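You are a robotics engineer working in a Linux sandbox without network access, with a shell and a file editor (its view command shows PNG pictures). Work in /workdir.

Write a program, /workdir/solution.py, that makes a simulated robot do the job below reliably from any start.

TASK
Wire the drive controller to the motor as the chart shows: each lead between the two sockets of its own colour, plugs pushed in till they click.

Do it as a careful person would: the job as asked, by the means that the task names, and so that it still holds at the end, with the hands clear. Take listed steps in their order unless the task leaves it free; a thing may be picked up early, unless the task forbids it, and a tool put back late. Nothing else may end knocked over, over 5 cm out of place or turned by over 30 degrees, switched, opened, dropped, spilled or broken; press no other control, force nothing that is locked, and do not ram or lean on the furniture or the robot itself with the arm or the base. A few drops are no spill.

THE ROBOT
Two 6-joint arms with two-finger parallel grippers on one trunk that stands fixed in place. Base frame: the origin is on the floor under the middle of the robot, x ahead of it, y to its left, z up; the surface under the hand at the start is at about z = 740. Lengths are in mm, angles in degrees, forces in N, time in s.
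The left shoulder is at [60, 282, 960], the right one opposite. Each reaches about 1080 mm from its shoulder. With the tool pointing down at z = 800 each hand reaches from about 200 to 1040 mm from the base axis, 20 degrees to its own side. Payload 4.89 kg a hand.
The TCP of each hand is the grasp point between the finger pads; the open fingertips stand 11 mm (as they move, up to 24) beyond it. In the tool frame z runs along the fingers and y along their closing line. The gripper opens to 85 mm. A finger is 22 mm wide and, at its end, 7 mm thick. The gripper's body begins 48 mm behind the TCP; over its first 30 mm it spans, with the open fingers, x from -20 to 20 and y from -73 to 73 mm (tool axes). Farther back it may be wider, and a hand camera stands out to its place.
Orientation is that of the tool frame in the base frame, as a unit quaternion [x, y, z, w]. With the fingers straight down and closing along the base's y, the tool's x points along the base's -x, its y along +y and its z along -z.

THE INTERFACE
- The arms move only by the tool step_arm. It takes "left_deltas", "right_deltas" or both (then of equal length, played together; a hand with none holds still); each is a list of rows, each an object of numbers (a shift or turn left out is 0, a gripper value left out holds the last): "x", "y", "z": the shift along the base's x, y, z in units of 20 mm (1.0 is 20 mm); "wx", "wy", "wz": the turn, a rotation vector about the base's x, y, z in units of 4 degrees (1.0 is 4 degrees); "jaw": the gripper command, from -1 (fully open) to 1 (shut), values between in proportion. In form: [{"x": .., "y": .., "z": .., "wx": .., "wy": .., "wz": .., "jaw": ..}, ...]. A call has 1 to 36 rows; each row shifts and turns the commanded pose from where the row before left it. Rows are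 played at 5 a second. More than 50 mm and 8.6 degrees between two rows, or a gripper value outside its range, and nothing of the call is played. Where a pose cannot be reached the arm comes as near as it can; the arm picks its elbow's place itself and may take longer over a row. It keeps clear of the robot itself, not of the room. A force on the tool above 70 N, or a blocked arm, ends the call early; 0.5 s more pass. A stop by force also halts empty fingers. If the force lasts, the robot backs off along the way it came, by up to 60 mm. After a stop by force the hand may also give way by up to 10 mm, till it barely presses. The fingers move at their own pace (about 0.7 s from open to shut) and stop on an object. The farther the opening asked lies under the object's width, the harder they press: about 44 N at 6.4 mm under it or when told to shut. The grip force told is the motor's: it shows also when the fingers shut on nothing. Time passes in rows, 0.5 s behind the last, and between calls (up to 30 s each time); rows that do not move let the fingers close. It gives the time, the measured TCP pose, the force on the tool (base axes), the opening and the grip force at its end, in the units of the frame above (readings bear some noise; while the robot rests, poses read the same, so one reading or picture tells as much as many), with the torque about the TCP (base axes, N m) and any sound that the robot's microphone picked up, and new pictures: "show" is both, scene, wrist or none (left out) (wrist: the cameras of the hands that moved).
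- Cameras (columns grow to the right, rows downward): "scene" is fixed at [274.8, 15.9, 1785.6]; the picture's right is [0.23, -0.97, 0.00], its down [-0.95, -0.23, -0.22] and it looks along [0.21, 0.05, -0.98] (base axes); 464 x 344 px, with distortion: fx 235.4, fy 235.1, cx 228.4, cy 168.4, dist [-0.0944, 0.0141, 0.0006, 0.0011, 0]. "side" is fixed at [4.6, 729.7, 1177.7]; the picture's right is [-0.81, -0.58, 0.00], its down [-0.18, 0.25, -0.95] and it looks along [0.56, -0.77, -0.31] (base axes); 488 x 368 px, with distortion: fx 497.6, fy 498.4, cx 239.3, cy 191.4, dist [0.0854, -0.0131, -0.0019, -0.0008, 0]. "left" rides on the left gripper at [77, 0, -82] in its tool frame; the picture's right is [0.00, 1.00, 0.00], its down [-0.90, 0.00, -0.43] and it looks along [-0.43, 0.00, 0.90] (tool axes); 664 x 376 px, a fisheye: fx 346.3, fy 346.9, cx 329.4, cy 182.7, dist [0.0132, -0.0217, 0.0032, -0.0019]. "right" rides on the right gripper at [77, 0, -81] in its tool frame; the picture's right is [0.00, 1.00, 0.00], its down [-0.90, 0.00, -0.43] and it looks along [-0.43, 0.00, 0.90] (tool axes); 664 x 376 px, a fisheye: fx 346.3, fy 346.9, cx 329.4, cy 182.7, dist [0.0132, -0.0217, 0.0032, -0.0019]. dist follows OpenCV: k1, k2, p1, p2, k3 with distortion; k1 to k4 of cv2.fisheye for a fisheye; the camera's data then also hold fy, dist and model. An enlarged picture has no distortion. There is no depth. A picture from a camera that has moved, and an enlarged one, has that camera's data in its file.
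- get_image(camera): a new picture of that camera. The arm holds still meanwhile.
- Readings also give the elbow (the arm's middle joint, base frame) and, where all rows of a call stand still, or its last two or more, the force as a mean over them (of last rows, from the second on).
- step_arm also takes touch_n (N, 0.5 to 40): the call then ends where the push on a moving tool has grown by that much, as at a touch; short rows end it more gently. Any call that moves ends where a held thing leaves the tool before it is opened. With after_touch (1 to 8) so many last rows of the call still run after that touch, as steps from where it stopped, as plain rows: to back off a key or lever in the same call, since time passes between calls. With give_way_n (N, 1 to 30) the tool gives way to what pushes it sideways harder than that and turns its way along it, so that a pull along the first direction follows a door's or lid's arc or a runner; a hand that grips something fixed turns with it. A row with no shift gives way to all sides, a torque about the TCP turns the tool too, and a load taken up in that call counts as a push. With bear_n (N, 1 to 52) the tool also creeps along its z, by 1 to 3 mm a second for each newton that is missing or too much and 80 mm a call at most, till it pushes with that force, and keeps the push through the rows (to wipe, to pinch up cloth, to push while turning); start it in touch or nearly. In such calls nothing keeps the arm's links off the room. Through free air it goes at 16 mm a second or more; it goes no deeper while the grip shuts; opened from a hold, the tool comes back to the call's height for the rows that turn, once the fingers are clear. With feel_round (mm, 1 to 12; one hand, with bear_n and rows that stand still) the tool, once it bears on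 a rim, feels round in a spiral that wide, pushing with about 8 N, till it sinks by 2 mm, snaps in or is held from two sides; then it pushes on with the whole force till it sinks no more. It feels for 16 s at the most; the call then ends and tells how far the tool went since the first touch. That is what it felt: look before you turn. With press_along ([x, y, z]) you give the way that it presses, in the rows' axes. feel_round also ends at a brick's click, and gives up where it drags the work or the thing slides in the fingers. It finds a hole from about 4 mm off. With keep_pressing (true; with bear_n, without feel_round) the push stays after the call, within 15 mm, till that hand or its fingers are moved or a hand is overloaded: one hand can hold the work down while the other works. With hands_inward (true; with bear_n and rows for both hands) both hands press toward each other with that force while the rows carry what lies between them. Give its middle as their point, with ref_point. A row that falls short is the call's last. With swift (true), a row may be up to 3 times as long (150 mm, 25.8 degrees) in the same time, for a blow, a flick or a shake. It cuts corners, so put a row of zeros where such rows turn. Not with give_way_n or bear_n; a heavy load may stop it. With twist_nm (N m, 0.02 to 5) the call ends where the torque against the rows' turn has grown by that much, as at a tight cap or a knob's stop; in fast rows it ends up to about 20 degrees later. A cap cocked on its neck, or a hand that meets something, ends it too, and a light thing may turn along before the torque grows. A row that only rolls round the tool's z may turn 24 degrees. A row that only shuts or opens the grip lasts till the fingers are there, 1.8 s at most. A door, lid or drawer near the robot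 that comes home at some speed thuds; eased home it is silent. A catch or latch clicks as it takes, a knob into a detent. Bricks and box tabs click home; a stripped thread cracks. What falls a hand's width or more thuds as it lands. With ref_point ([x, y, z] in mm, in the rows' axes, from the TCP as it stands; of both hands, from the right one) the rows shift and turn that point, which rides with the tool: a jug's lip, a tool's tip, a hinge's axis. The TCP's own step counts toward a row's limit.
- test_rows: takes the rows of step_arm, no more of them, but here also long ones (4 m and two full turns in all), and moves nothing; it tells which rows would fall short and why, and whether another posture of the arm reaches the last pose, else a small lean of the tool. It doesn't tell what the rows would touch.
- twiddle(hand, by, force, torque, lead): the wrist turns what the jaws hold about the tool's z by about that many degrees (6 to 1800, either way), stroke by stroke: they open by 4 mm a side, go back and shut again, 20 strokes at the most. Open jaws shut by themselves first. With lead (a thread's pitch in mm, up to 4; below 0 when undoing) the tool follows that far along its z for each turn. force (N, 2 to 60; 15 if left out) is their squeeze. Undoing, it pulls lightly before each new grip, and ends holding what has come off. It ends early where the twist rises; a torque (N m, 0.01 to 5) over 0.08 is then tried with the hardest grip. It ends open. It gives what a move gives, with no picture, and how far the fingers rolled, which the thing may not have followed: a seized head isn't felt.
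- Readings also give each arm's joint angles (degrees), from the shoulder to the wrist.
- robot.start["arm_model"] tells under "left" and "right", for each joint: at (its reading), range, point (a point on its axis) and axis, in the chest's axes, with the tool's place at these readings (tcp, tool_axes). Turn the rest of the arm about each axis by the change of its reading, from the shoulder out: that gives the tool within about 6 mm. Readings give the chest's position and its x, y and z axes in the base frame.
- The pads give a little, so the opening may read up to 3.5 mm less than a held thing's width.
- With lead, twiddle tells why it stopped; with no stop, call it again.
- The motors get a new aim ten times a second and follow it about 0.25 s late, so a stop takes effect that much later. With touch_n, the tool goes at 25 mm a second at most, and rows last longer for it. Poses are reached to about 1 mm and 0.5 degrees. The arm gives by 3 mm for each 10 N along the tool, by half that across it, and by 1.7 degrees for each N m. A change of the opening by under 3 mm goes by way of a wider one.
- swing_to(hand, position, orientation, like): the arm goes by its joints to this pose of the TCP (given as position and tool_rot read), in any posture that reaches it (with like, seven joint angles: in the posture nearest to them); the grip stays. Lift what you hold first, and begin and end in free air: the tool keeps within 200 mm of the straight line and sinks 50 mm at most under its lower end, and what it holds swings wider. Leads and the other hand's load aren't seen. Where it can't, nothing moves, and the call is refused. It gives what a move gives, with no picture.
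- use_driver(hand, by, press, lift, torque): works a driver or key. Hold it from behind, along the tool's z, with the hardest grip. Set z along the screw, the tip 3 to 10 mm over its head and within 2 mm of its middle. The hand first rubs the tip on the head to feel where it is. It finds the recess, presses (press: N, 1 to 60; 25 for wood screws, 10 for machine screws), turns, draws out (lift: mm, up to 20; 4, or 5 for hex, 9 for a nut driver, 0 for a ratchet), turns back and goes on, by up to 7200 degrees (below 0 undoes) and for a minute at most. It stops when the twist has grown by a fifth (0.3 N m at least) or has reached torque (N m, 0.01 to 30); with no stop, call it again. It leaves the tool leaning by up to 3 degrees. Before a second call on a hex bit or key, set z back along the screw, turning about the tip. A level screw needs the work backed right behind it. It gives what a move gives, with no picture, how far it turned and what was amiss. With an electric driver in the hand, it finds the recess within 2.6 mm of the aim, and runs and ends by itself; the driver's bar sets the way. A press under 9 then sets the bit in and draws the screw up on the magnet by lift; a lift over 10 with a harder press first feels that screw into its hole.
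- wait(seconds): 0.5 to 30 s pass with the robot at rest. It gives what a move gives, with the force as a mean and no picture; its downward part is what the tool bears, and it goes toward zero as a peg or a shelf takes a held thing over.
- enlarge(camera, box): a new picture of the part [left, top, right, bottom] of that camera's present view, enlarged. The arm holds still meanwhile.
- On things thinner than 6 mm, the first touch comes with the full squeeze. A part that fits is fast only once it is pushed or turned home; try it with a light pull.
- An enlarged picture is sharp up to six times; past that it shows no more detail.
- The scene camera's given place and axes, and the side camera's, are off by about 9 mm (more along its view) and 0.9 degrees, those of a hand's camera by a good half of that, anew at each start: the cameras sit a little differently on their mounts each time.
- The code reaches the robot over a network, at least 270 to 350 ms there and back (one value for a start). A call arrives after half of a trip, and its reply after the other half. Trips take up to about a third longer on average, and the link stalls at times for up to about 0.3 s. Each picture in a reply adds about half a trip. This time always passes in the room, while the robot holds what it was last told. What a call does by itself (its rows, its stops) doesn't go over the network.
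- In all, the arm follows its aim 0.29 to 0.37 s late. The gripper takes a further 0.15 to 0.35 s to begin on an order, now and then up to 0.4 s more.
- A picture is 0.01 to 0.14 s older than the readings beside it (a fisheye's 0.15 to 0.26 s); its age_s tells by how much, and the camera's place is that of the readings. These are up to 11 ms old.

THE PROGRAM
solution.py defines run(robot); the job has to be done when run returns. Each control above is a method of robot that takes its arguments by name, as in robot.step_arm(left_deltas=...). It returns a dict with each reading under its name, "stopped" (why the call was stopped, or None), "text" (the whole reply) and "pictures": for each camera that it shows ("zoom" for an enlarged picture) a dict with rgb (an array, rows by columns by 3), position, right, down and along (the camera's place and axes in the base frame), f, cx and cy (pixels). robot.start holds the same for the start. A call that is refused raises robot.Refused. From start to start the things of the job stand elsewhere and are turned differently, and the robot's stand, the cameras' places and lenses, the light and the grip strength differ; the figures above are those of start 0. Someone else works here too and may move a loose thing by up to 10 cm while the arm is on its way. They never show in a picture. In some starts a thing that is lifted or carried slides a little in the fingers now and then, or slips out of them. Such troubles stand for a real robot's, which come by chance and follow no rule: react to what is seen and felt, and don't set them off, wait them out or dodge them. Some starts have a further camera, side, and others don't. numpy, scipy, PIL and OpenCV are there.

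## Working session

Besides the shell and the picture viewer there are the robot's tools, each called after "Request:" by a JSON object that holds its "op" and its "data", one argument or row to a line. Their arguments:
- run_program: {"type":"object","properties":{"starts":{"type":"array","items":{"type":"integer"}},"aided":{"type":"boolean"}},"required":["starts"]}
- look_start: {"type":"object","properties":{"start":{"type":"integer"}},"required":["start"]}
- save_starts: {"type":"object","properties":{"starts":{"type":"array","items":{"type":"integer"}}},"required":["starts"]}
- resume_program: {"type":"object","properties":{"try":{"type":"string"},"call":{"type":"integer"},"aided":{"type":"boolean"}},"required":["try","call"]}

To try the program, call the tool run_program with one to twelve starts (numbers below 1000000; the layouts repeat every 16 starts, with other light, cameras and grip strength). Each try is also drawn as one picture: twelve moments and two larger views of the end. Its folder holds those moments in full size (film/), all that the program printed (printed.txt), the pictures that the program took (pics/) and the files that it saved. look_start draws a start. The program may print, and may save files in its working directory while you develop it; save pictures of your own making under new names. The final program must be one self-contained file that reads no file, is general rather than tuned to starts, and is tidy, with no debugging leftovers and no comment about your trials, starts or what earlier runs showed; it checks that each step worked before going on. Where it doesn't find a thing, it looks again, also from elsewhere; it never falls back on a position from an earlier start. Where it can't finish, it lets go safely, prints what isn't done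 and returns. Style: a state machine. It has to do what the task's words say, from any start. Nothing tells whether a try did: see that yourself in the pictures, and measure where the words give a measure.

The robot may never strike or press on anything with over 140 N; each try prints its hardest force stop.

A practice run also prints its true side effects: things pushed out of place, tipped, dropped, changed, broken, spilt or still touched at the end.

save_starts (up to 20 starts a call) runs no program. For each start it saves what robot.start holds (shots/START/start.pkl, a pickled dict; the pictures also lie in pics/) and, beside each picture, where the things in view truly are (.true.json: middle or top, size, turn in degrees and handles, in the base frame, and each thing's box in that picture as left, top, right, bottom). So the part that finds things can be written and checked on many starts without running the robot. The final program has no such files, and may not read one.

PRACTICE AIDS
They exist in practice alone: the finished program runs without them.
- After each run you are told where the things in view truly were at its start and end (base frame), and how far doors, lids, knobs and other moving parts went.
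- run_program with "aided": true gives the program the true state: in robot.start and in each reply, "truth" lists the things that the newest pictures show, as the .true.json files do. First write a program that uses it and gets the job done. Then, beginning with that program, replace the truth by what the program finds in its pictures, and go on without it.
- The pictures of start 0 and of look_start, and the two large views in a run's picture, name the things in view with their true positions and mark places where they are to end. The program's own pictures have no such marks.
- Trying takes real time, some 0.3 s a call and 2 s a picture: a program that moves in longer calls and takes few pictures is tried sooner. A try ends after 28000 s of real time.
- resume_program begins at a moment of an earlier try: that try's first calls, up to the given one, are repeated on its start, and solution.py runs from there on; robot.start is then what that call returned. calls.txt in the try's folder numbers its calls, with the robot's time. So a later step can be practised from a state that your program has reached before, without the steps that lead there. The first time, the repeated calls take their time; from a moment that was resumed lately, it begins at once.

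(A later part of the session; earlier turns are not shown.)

Request:
{"op": "run_program", "data": {
  "starts": [130,132,135,137,147,150,154,156,161,171,174,175]
}}

```text
start 130: the program ran to its end; ended at 463 s after 205 calls; force stops 0; side effects: none; picture: runs/017_start130/film.png
truly, at the start (base frame, mm): yellow lead middle [490.0, -104.0, 743.0]; yellow plug middle [556.0, 1.0, 748.0], turned -83.0 degrees; yellow plug middle [580.0, -188.0, 748.0], turned -83.0 degrees; green lead middle [431.0, -96.0, 744.0]; green plug middle [546.0, 45.0, 748.0], turned -92.0 degrees; green plug middle [533.0, -245.0, 748.0], turned -94.0 degrees; blue lead middle [427.0, -117.0, 744.0]; blue plug middle [523.0, 103.0, 748.0], turned -72.0 degrees; blue plug middle [609.0, -276.0, 748.0], turned -79.0 degrees; white lead middle [396.0, -82.0, 742.0]; white plug middle [571.0, 158.0, 748.0], turned -92.0 degrees; white plug middle [558.0, -332.0, 748.0], turned -92.0 degrees
truly, at the end (base frame, mm): yellow lead middle [585.0, -115.0, 772.0]; yellow plug middle [649.0, 5.0, 780.0], turned -89.0 degrees; yellow plug middle [649.0, -234.0, 780.0], turned -92.0 degrees; green lead middle [533.0, -66.0, 760.0]; green plug middle [649.0, 55.0, 780.0], turned -90.0 degrees; green plug middle [649.0, -185.0, 780.0], turned -90.0 degrees; blue lead middle [525.0, -107.0, 753.0]; blue plug middle [649.0, 105.0, 780.0], turned -90.0 degrees; blue plug middle [649.0, -335.0, 780.0], turned -91.0 degrees; white lead middle [463.0, -78.0, 750.0]; white plug middle [650.0, 155.0, 780.0], turned -90.0 degrees; white plug middle [650.0, -285.0, 780.0], turned -90.0 degrees

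start 132: the program ran to its end; ended at 521 s after 219 calls; force stops 0; side effects: none; picture: runs/017_start132/film.png
truly, at the start (base frame, mm): yellow lead middle [466.0, -2.0, 743.0]; yellow plug middle [523.0, 107.0, 748.0], turned -78.0 degrees; yellow plug middle [563.0, -79.0, 748.0], turned -78.0 degrees; green lead middle [367.0, -15.0, 744.0]; green plug middle [435.0, 151.0, 748.0], turned -77.0 degrees; green plug middle [509.0, -134.0, 748.0], turned -77.0 degrees; blue lead middle [394.0, -7.0, 744.0]; blue plug middle [563.0, 184.0, 748.0], turned -87.0 degrees; blue plug middle [509.0, -201.0, 748.0], turned -91.0 degrees; white lead middle [342.0, 16.0, 742.0]; white plug middle [548.0, 230.0, 748.0], turned -99.0 degrees; white plug middle [469.0, -253.0, 748.0], turned -99.0 degrees; aerosol can middle [930.0, 570.0, 837.0], turned -104.0 degrees
truly, at the end (base frame, mm): yellow lead middle [535.0, -15.0, 774.0]; yellow plug middle [599.0, 105.0, 780.0], turned -89.0 degrees; yellow plug middle [599.0, -135.0, 780.0], turned -91.0 degrees; green lead middle [484.0, 29.0, 758.0]; green plug middle [599.0, 155.0, 779.0], turned -90.0 degrees; green plug middle [598.0, -86.0, 780.0], turned -87.0 degrees; blue lead middle [472.0, -13.0, 752.0]; blue plug middle [599.0, 205.0, 780.0], turned -90.0 degrees; blue plug middle [599.0, -235.0, 780.0], turned -90.0 degrees; white lead middle [412.0, 23.0, 750.0]; white plug middle [600.0, 255.0, 780.0], turned -90.0 degrees; white plug middle [600.0, -185.0, 779.0], turned -91.0 degrees

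start 135: the program ran to its end; ended at 466 s after 206 calls; force stops 0; side effects: none; picture: runs/017_start135/film.png
truly, at the start (base frame, mm): yellow lead middle [451.0, -76.0, 745.0]; yellow plug middle [552.0, -5.0, 748.0], turned -103.0 degrees; yellow plug middle [509.0, -171.0, 749.0], turned -93.0 degrees; green lead middle [469.0, -115.0, 745.0]; green plug middle [554.0, 37.0, 748.0], turned -85.0 degrees; green plug middle [598.0, -243.0, 748.0], turned -80.0 degrees; blue lead middle [468.0, -92.0, 744.0]; blue plug middle [613.0, 94.0, 748.0], turned -92.0 degrees; blue plug middle [596.0, -295.0, 748.0], turned -93.0 degrees; white lead middle [366.0, -69.0, 731.0]; white plug middle [565.0, 154.0, 748.0], turned -97.0 degrees; white plug middle [501.0, -332.0, 748.0], turned -97.0 degrees
truly, at the end (base frame, mm): yellow lead middle [582.0, -114.0, 769.0]; yellow plug middle [649.0, 5.0, 780.0], turned -88.0 degrees; yellow plug middle [648.0, -233.0, 780.0], turned -94.0 degrees; green lead middle [561.0, -53.0, 763.0]; green plug middle [649.0, 55.0, 780.0], turned -91.0 degrees; green plug middle [648.0, -185.0, 780.0], turned -89.0 degrees; blue lead middle [556.0, -100.0, 762.0]; blue plug middle [649.0, 105.0, 780.0], turned -90.0 degrees; blue plug middle [648.0, -335.0, 779.0], turned -91.0 degrees; white lead middle [462.0, -68.0, 751.0]; white plug middle [650.0, 155.0, 780.0], turned -90.0 degrees; white plug middle [650.0, -285.0, 780.0], turned -90.0 degrees

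start 137: the program ran to its end; ended at 473 s after 209 calls; force stops 0; side effects: none; picture: runs/017_start137/film.png
truly, at the start (base frame, mm): yellow lead middle [481.0, -96.0, 743.0]; yellow plug middle [548.0, 7.0, 748.0], turned -83.0 degrees; yellow plug middle [570.0, -181.0, 748.0], turned -83.0 degrees; green lead middle [393.0, -108.0, 743.0]; green plug middle [487.0, 47.0, 748.0], turned -85.0 degrees; green plug middle [515.0, -242.0, 748.0], turned -84.0 degrees; blue lead middle [358.0, -64.0, 744.0]; blue plug middle [528.0, 105.0, 748.0], turned -100.0 degrees; blue plug middle [460.0, -280.0, 748.0], turned -100.0 degrees; white lead middle [375.0, -58.0, 742.0]; white plug middle [533.0, 192.0, 748.0], turned -88.0 degrees; white plug middle [552.0, -297.0, 748.0], turned -90.0 degrees; wire reel middle [920.0, -640.0, 770.0], turned -76.0 degrees
truly, at the end (base frame, mm): yellow lead middle [535.0, -115.0, 768.0]; yellow plug middle [598.0, 5.0, 779.0], turned -89.0 degrees; yellow plug middle [599.0, -234.0, 780.0], turned -92.0 degrees; green lead middle [482.0, -63.0, 756.0]; green plug middle [599.0, 55.0, 779.0], turned -90.0 degrees; green plug middle [599.0, -185.0, 780.0], turned -90.0 degrees; blue lead middle [475.0, -113.0, 757.0]; blue plug middle [599.0, 105.0, 780.0], turned -90.0 degrees; blue plug middle [599.0, -335.0, 779.0], turned -90.0 degrees; white lead middle [415.0, -61.0, 750.0]; white plug middle [600.0, 155.0, 780.0], turned -90.0 degrees; white plug middle [600.0, -285.0, 779.0], turned -90.0 degrees

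start 147: the program ran to its end; ended at 479 s after 203 calls; force stops 0; side effects: none; picture: runs/017_start147/film.png
truly, at the start (base frame, mm): yellow lead middle [376.0, -167.0, 743.0]; yellow plug middle [465.0, -81.0, 748.0], turned -96.0 degrees; yellow plug middle [445.0, -270.0, 748.0], turned -96.0 degrees; green lead middle [354.0, -186.0, 743.0]; green plug middle [457.0, -37.0, 748.0], turned -88.0 degrees; green plug middle [467.0, -327.0, 748.0], turned -88.0 degrees; blue lead middle [343.0, -180.0, 743.0]; blue plug middle [483.0, 13.0, 748.0], turned -91.0 degrees; blue plug middle [478.0, -377.0, 748.0], turned -91.0 degrees; white lead middle [301.0, -179.0, 742.0]; white plug middle [482.0, 57.0, 748.0], turned -93.0 degrees; white plug middle [457.0, -432.0, 748.0], turned -93.0 degrees
truly, at the end (base frame, mm): yellow lead middle [484.0, -215.0, 774.0]; yellow plug middle [549.0, -96.0, 780.0], turned -88.0 degrees; yellow plug middle [549.0, -334.0, 780.0], turned -91.0 degrees; green lead middle [434.0, -169.0, 759.0]; green plug middle [549.0, -45.0, 780.0], turned -90.0 degrees; green plug middle [549.0, -285.0, 780.0], turned -89.0 degrees; blue lead middle [421.0, -213.0, 752.0]; blue plug middle [549.0, 5.0, 780.0], turned -90.0 degrees; blue plug middle [549.0, -435.0, 780.0], turned -90.0 degrees; white lead middle [371.0, -186.0, 749.0]; white plug middle [550.0, 55.0, 780.0], turned -90.0 degrees; white plug middle [551.0, -385.0, 780.0], turned -90.0 degrees

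start 150: the program ran to its end; ended at 720 s after 303 calls; force stops 0; side effects: none; picture: runs/017_start150/film.png
truly, at the start (base frame, mm): yellow lead middle [295.0, 20.0, 747.0]; yellow plug middle [343.0, 144.0, 754.0], turned -66.0 degrees; yellow plug middle [392.0, -61.0, 749.0], turned -79.0 degrees; green lead middle [348.0, 38.0, 744.0]; green plug middle [456.0, 190.0, 748.0], turned -84.0 degrees; green plug middle [459.0, -99.0, 748.0], turned -86.0 degrees; blue lead middle [271.0, -69.0, 746.0]; blue plug middle [450.0, 89.0, 748.0], turned -102.0 degrees; blue plug middle [365.0, -284.0, 748.0], turned -100.0 degrees; white lead middle [294.0, -105.0, 742.0]; white plug middle [458.0, 144.0, 748.0], turned -89.0 degrees; white plug middle [467.0, -346.0, 748.0], turned -89.0 degrees
truly, at the end (base frame, mm): yellow lead middle [433.0, -116.0, 772.0]; yellow plug middle [499.0, 5.0, 780.0], turned -89.0 degrees; yellow plug middle [499.0, -235.0, 780.0], turned -91.0 degrees; green lead middle [386.0, -60.0, 755.0]; green plug middle [499.0, 55.0, 780.0], turned -90.0 degrees; green plug middle [499.0, -185.0, 780.0], turned -89.0 degrees; blue lead middle [405.0, -121.0, 761.0]; blue plug middle [499.0, 105.0, 780.0], turned -90.0 degrees; blue plug middle [499.0, -335.0, 779.0], turned -90.0 degrees; white lead middle [320.0, -93.0, 750.0]; white plug middle [500.0, 155.0, 780.0], turned -90.0 degrees; white plug middle [501.0, -285.0, 780.0], turned -90.0 degrees

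start 154: the program ran to its end; ended at 552 s after 233 calls; force stops 0; side effects: none; picture: runs/017_start154/film.png
truly, at the start (base frame, mm): yellow lead middle [330.0, 23.0, 745.0]; yellow plug middle [418.0, 108.0, 748.0], turned -97.0 degrees; yellow plug middle [400.0, -73.0, 749.0], turned -92.0 degrees; green lead middle [330.0, -3.0, 745.0]; green plug middle [411.0, 158.0, 748.0], turned -79.0 degrees; green plug middle [459.0, -127.0, 748.0], turned -81.0 degrees; blue lead middle [250.0, 39.0, 743.0]; blue plug middle [408.0, 218.0, 748.0], turned -96.0 degrees; blue plug middle [366.0, -170.0, 748.0], turned -96.0 degrees; white lead middle [337.0, 75.0, 746.0]; white plug middle [441.0, 327.0, 748.0], turned -89.0 degrees; white plug middle [448.0, -163.0, 748.0], turned -89.0 degrees; aerosol can middle [830.0, 570.0, 837.0], turned -104.0 degrees
truly, at the end (base frame, mm): yellow lead middle [434.0, -15.0, 769.0]; yellow plug middle [499.0, 105.0, 780.0], turned -89.0 degrees; yellow plug middle [499.0, -134.0, 780.0], turned -91.0 degrees; green lead middle [413.0, 50.0, 760.0]; green plug middle [498.0, 155.0, 779.0], turned -90.0 degrees; green plug middle [499.0, -85.0, 780.0], turned -89.0 degrees; blue lead middle [371.0, -19.0, 753.0]; blue plug middle [498.0, 204.0, 779.0], turned -88.0 degrees; blue plug middle [499.0, -235.0, 780.0], turned -90.0 degrees; white lead middle [392.0, 58.0, 759.0]; white plug middle [500.0, 255.0, 780.0], turned -90.0 degrees; white plug middle [500.0, -185.0, 780.0], turned -90.0 degrees

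start 156: the program ran to its end; ended at 469 s after 201 calls; force stops 0; side effects: none; picture: runs/017_start156/film.png
truly, at the start (base frame, mm): yellow lead middle [392.0, -214.0, 743.0]; yellow plug middle [453.0, -107.0, 748.0], turned -80.0 degrees; yellow plug middle [486.0, -294.0, 748.0], turned -80.0 degrees; green lead middle [351.0, -212.0, 743.0]; green plug middle [446.0, -58.0, 748.0], turned -85.0 degrees; green plug middle [472.0, -347.0, 748.0], turned -85.0 degrees; blue lead middle [336.0, -197.0, 743.0]; blue plug middle [483.0, -9.0, 748.0], turned -93.0 degrees; blue plug middle [464.0, -398.0, 748.0], turned -93.0 degrees; white lead middle [276.0, -237.0, 740.0]; white plug middle [399.0, 34.0, 748.0], turned -80.0 degrees; white plug middle [485.0, -449.0, 748.0], turned -80.0 degrees
truly, at the end (base frame, mm): yellow lead middle [486.0, -215.0, 770.0]; yellow plug middle [549.0, -95.0, 780.0], turned -89.0 degrees; yellow plug middle [549.0, -334.0, 780.0], turned -91.0 degrees; green lead middle [433.0, -163.0, 756.0]; green plug middle [549.0, -45.0, 780.0], turned -90.0 degrees; green plug middle [549.0, -285.0, 780.0], turned -89.0 degrees; blue lead middle [424.0, -213.0, 755.0]; blue plug middle [549.0, 5.0, 780.0], turned -90.0 degrees; blue plug middle [549.0, -434.0, 780.0], turned -91.0 degrees; white lead middle [372.0, -197.0, 751.0]; white plug middle [550.0, 55.0, 780.0], turned -90.0 degrees; white plug middle [551.0, -385.0, 780.0], turned -90.0 degrees

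start 161: the program ran to its end; ended at 448 s after 202 calls; force stops 0; side effects: none; picture: runs/017_start161/film.png
truly, at the start (base frame, mm): yellow lead middle [478.0, -107.0, 743.0]; yellow plug middle [525.0, 7.0, 748.0], turned -73.0 degrees; yellow plug middle [581.0, -175.0, 748.0], turned -73.0 degrees; green lead middle [443.0, -100.0, 744.0]; green plug middle [544.0, 45.0, 748.0], turned -88.0 degrees; green plug middle [563.0, -226.0, 748.0], turned -82.0 degrees; blue lead middle [440.0, -85.0, 744.0]; blue plug middle [563.0, 114.0, 748.0], turned -92.0 degrees; blue plug middle [582.0, -276.0, 748.0], turned -88.0 degrees; white lead middle [417.0, -72.0, 742.0]; white plug middle [598.0, 163.0, 748.0], turned -93.0 degrees; white plug middle [571.0, -326.0, 748.0], turned -93.0 degrees
truly, at the end (base frame, mm): yellow lead middle [584.0, -117.0, 773.0]; yellow plug middle [648.0, 4.0, 779.0], turned -87.0 degrees; yellow plug middle [649.0, -235.0, 780.0], turned -91.0 degrees; green lead middle [537.0, -75.0, 755.0]; green plug middle [649.0, 55.0, 779.0], turned -90.0 degrees; green plug middle [649.0, -186.0, 780.0], turned -88.0 degrees; blue lead middle [528.0, -115.0, 753.0]; blue plug middle [649.0, 105.0, 780.0], turned -90.0 degrees; blue plug middle [649.0, -335.0, 779.0], turned -90.0 degrees; white lead middle [473.0, -76.0, 749.0]; white plug middle [650.0, 155.0, 780.0], turned -90.0 degrees; white plug middle [650.0, -285.0, 780.0], turned -89.0 degrees

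start 171: the program ran to its end; ended at 471 s after 205 calls; force stops 0; side effects: none; picture: runs/017_start171/film.png
truly, at the start (base frame, mm): yellow lead middle [397.0, -70.0, 743.0]; yellow plug middle [489.0, 13.0, 748.0], turned -98.0 degrees; yellow plug middle [461.0, -175.0, 748.0], turned -98.0 degrees; green lead middle [331.0, -106.0, 745.0]; green plug middle [383.0, 59.0, 749.0], turned -74.0 degrees; green plug middle [489.0, -202.0, 748.0], turned -72.0 degrees; blue lead middle [364.0, -95.0, 743.0]; blue plug middle [495.0, 105.0, 748.0], turned -88.0 degrees; blue plug middle [507.0, -284.0, 748.0], turned -88.0 degrees; white lead middle [291.0, -97.0, 742.0]; white plug middle [456.0, 151.0, 748.0], turned -89.0 degrees; white plug middle [462.0, -339.0, 748.0], turned -89.0 degrees
truly, at the end (base frame, mm): yellow lead middle [484.0, -114.0, 773.0]; yellow plug middle [549.0, 5.0, 780.0], turned -89.0 degrees; yellow plug middle [548.0, -234.0, 780.0], turned -94.0 degrees; green lead middle [434.0, -67.0, 756.0]; green plug middle [549.0, 55.0, 780.0], turned -90.0 degrees; green plug middle [549.0, -185.0, 780.0], turned -90.0 degrees; blue lead middle [419.0, -114.0, 752.0]; blue plug middle [549.0, 105.0, 780.0], turned -89.0 degrees; blue plug middle [549.0, -335.0, 780.0], turned -91.0 degrees; white lead middle [364.0, -87.0, 750.0]; white plug middle [550.0, 155.0, 779.0], turned -90.0 degrees; white plug middle [550.0, -285.0, 780.0], turned -90.0 degrees

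start 174: the program ran to its end; ended at 483 s after 212 calls; force stops 0; side effects: none; picture: runs/017_start174/film.png
truly, at the start (base frame, mm): yellow lead middle [365.0, -63.0, 746.0]; yellow plug middle [479.0, -6.0, 748.0], turned -110.0 degrees; yellow plug middle [398.0, -179.0, 749.0], turned -112.0 degrees; green lead middle [372.0, -113.0, 743.0]; green plug middle [471.0, 37.0, 748.0], turned -86.0 degrees; green plug middle [490.0, -250.0, 748.0], turned -87.0 degrees; blue lead middle [317.0, -120.0, 743.0]; blue plug middle [426.0, 92.0, 748.0], turned -82.0 degrees; blue plug middle [480.0, -294.0, 748.0], turned -82.0 degrees; white lead middle [280.0, -71.0, 741.0]; white plug middle [481.0, 148.0, 748.0], turned -98.0 degrees; white plug middle [412.0, -338.0, 748.0], turned -98.0 degrees; aerosol can middle [880.0, 470.0, 837.0], turned -104.0 degrees
truly, at the end (base frame, mm): yellow lead middle [485.0, -114.0, 768.0]; yellow plug middle [549.0, 5.0, 780.0], turned -90.0 degrees; yellow plug middle [548.0, -233.0, 780.0], turned -94.0 degrees; green lead middle [432.0, -67.0, 755.0]; green plug middle [549.0, 55.0, 780.0], turned -90.0 degrees; green plug middle [549.0, -185.0, 780.0], turned -90.0 degrees; blue lead middle [424.0, -111.0, 755.0]; blue plug middle [549.0, 105.0, 780.0], turned -90.0 degrees; blue plug middle [549.0, -335.0, 779.0], turned -90.0 degrees; white lead middle [362.0, -71.0, 751.0]; white plug middle [550.0, 155.0, 780.0], turned -90.0 degrees; white plug middle [551.0, -285.0, 780.0], turned -90.0 degrees

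start 175: the program ran to its end; ended at 493 s after 219 calls; force stops 0; side effects: none; picture: runs/017_start175/film.png
truly, at the start (base frame, mm): yellow lead middle [419.0, -83.0, 743.0]; yellow plug middle [512.0, -1.0, 748.0], turned -99.0 degrees; yellow plug middle [482.0, -189.0, 748.0], turned -99.0 degrees; green lead middle [329.0, -59.0, 743.0]; green plug middle [457.0, 69.0, 748.0], turned -99.0 degrees; green plug middle [412.0, -216.0, 748.0], turned -97.0 degrees; blue lead middle [322.0, -106.0, 745.0]; blue plug middle [393.0, 117.0, 748.0], turned -72.0 degrees; blue plug middle [515.0, -252.0, 748.0], turned -75.0 degrees; white lead middle [306.0, -117.0, 742.0]; white plug middle [467.0, 138.0, 748.0], turned -88.0 degrees; white plug middle [482.0, -352.0, 748.0], turned -88.0 degrees; aerosol can middle [880.0, 470.0, 837.0], turned -104.0 degrees
truly, at the end (base frame, mm): yellow lead middle [484.0, -115.0, 769.0]; yellow plug middle [548.0, 4.0, 780.0], turned -88.0 degrees; yellow plug middle [549.0, -234.0, 780.0], turned -93.0 degrees; green lead middle [432.0, -62.0, 756.0]; green plug middle [549.0, 55.0, 780.0], turned -90.0 degrees; green plug middle [549.0, -185.0, 779.0], turned -90.0 degrees; blue lead middle [424.0, -113.0, 755.0]; blue plug middle [548.0, 105.0, 780.0], turned -90.0 degrees; blue plug middle [549.0, -334.0, 780.0], turned -92.0 degrees; white lead middle [369.0, -95.0, 751.0]; white plug middle [550.0, 155.0, 780.0], turned -90.0 degrees; white plug middle [550.0, -285.0, 780.0], turned -90.0 degrees
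```

```bash
cd /workdir/runs && for d in 016_* 017_*; do echo "== $d: $(wc -c < $d/printed.txt) bytes; clicks: $(grep -ci click $d/calls.txt)"; cat $d/printed.txt | head -10; done; ls 017_start150 017_start150/film; head -30 017_start150/calls.txt | cut -c1-220
```

```text
== 016_start102: 0 bytes; clicks: 0
== 016_start104: 0 bytes; clicks: 0
== 016_start106: 0 bytes; clicks: 0
== 016_start107: 0 bytes; clicks: 0
== 016_start108: 0 bytes; clicks: 0
== 016_start109: 0 bytes; clicks: 0
== 016_start112: 0 bytes; clicks: 0
== 016_start113: 0 bytes; clicks: 0
== 016_start117: 0 bytes; clicks: 0
== 016_start126: 0 bytes; clicks: 0
== 016_start127: 0 bytes; clicks: 0
== 016_start99: 0 bytes; clicks: 0
== 017_start130: 0 bytes; clicks: 0
== 017_start132: 0 bytes; clicks: 0
== 017_start135: 0 bytes; clicks: 0
== 017_start137: 0 bytes; clicks: 0
== 017_start147: 0 bytes; clicks: 0
== 017_start150: 0 bytes; clicks: 0
== 017_start154: 0 bytes; clicks: 0
== 017_start156: 0 bytes; clicks: 0
== 017_start161: 0 bytes; clicks: 0
== 017_start171: 0 bytes; clicks: 0
== 017_start174: 0 bytes; clicks: 0
== 017_start175: 0 bytes; clicks: 0
017_start150:
calls.txt
film
film.png
pics
printed.txt
solution.py

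017_start150/film:
00_0s.png
01_24s.png
02_54s.png
03_103s.png
04_134s.png
05_170s.png
06_220s.png
07_279s.png
08_351s.png
09_492s.png
10_610s.png
11_720s.png
1 2.9 s step_arm
2 6.8 s step_arm
3 9.3 s step_arm
4 12.3 s step_arm
5 15.2 s step_arm
6 18.2 s step_arm
7 21.1 s step_arm
8 23.9 s step_arm
9 34.5 s step_arm
10 40.8 s step_arm
11 41.1 s get_image
12 42.1 s enlarge
13 44.8 s step_arm
14 48.1 s step_arm
15 50.0 s step_arm
16 50.7 s enlarge
17 52.8 s step_arm
18 53.5 s enlarge
19 55.6 s step_arm
20 57.1 s step_arm
21 58.7 s step_arm
22 67.1 s step_arm
23 71.0 s step_arm
24 71.6 s enlarge
25 76.8 s step_arm
26 79.2 s step_arm
27 81.3 s step_arm
28 83.1 s step_arm
29 84.7 s step_arm
30 86.7 s step_arm
```

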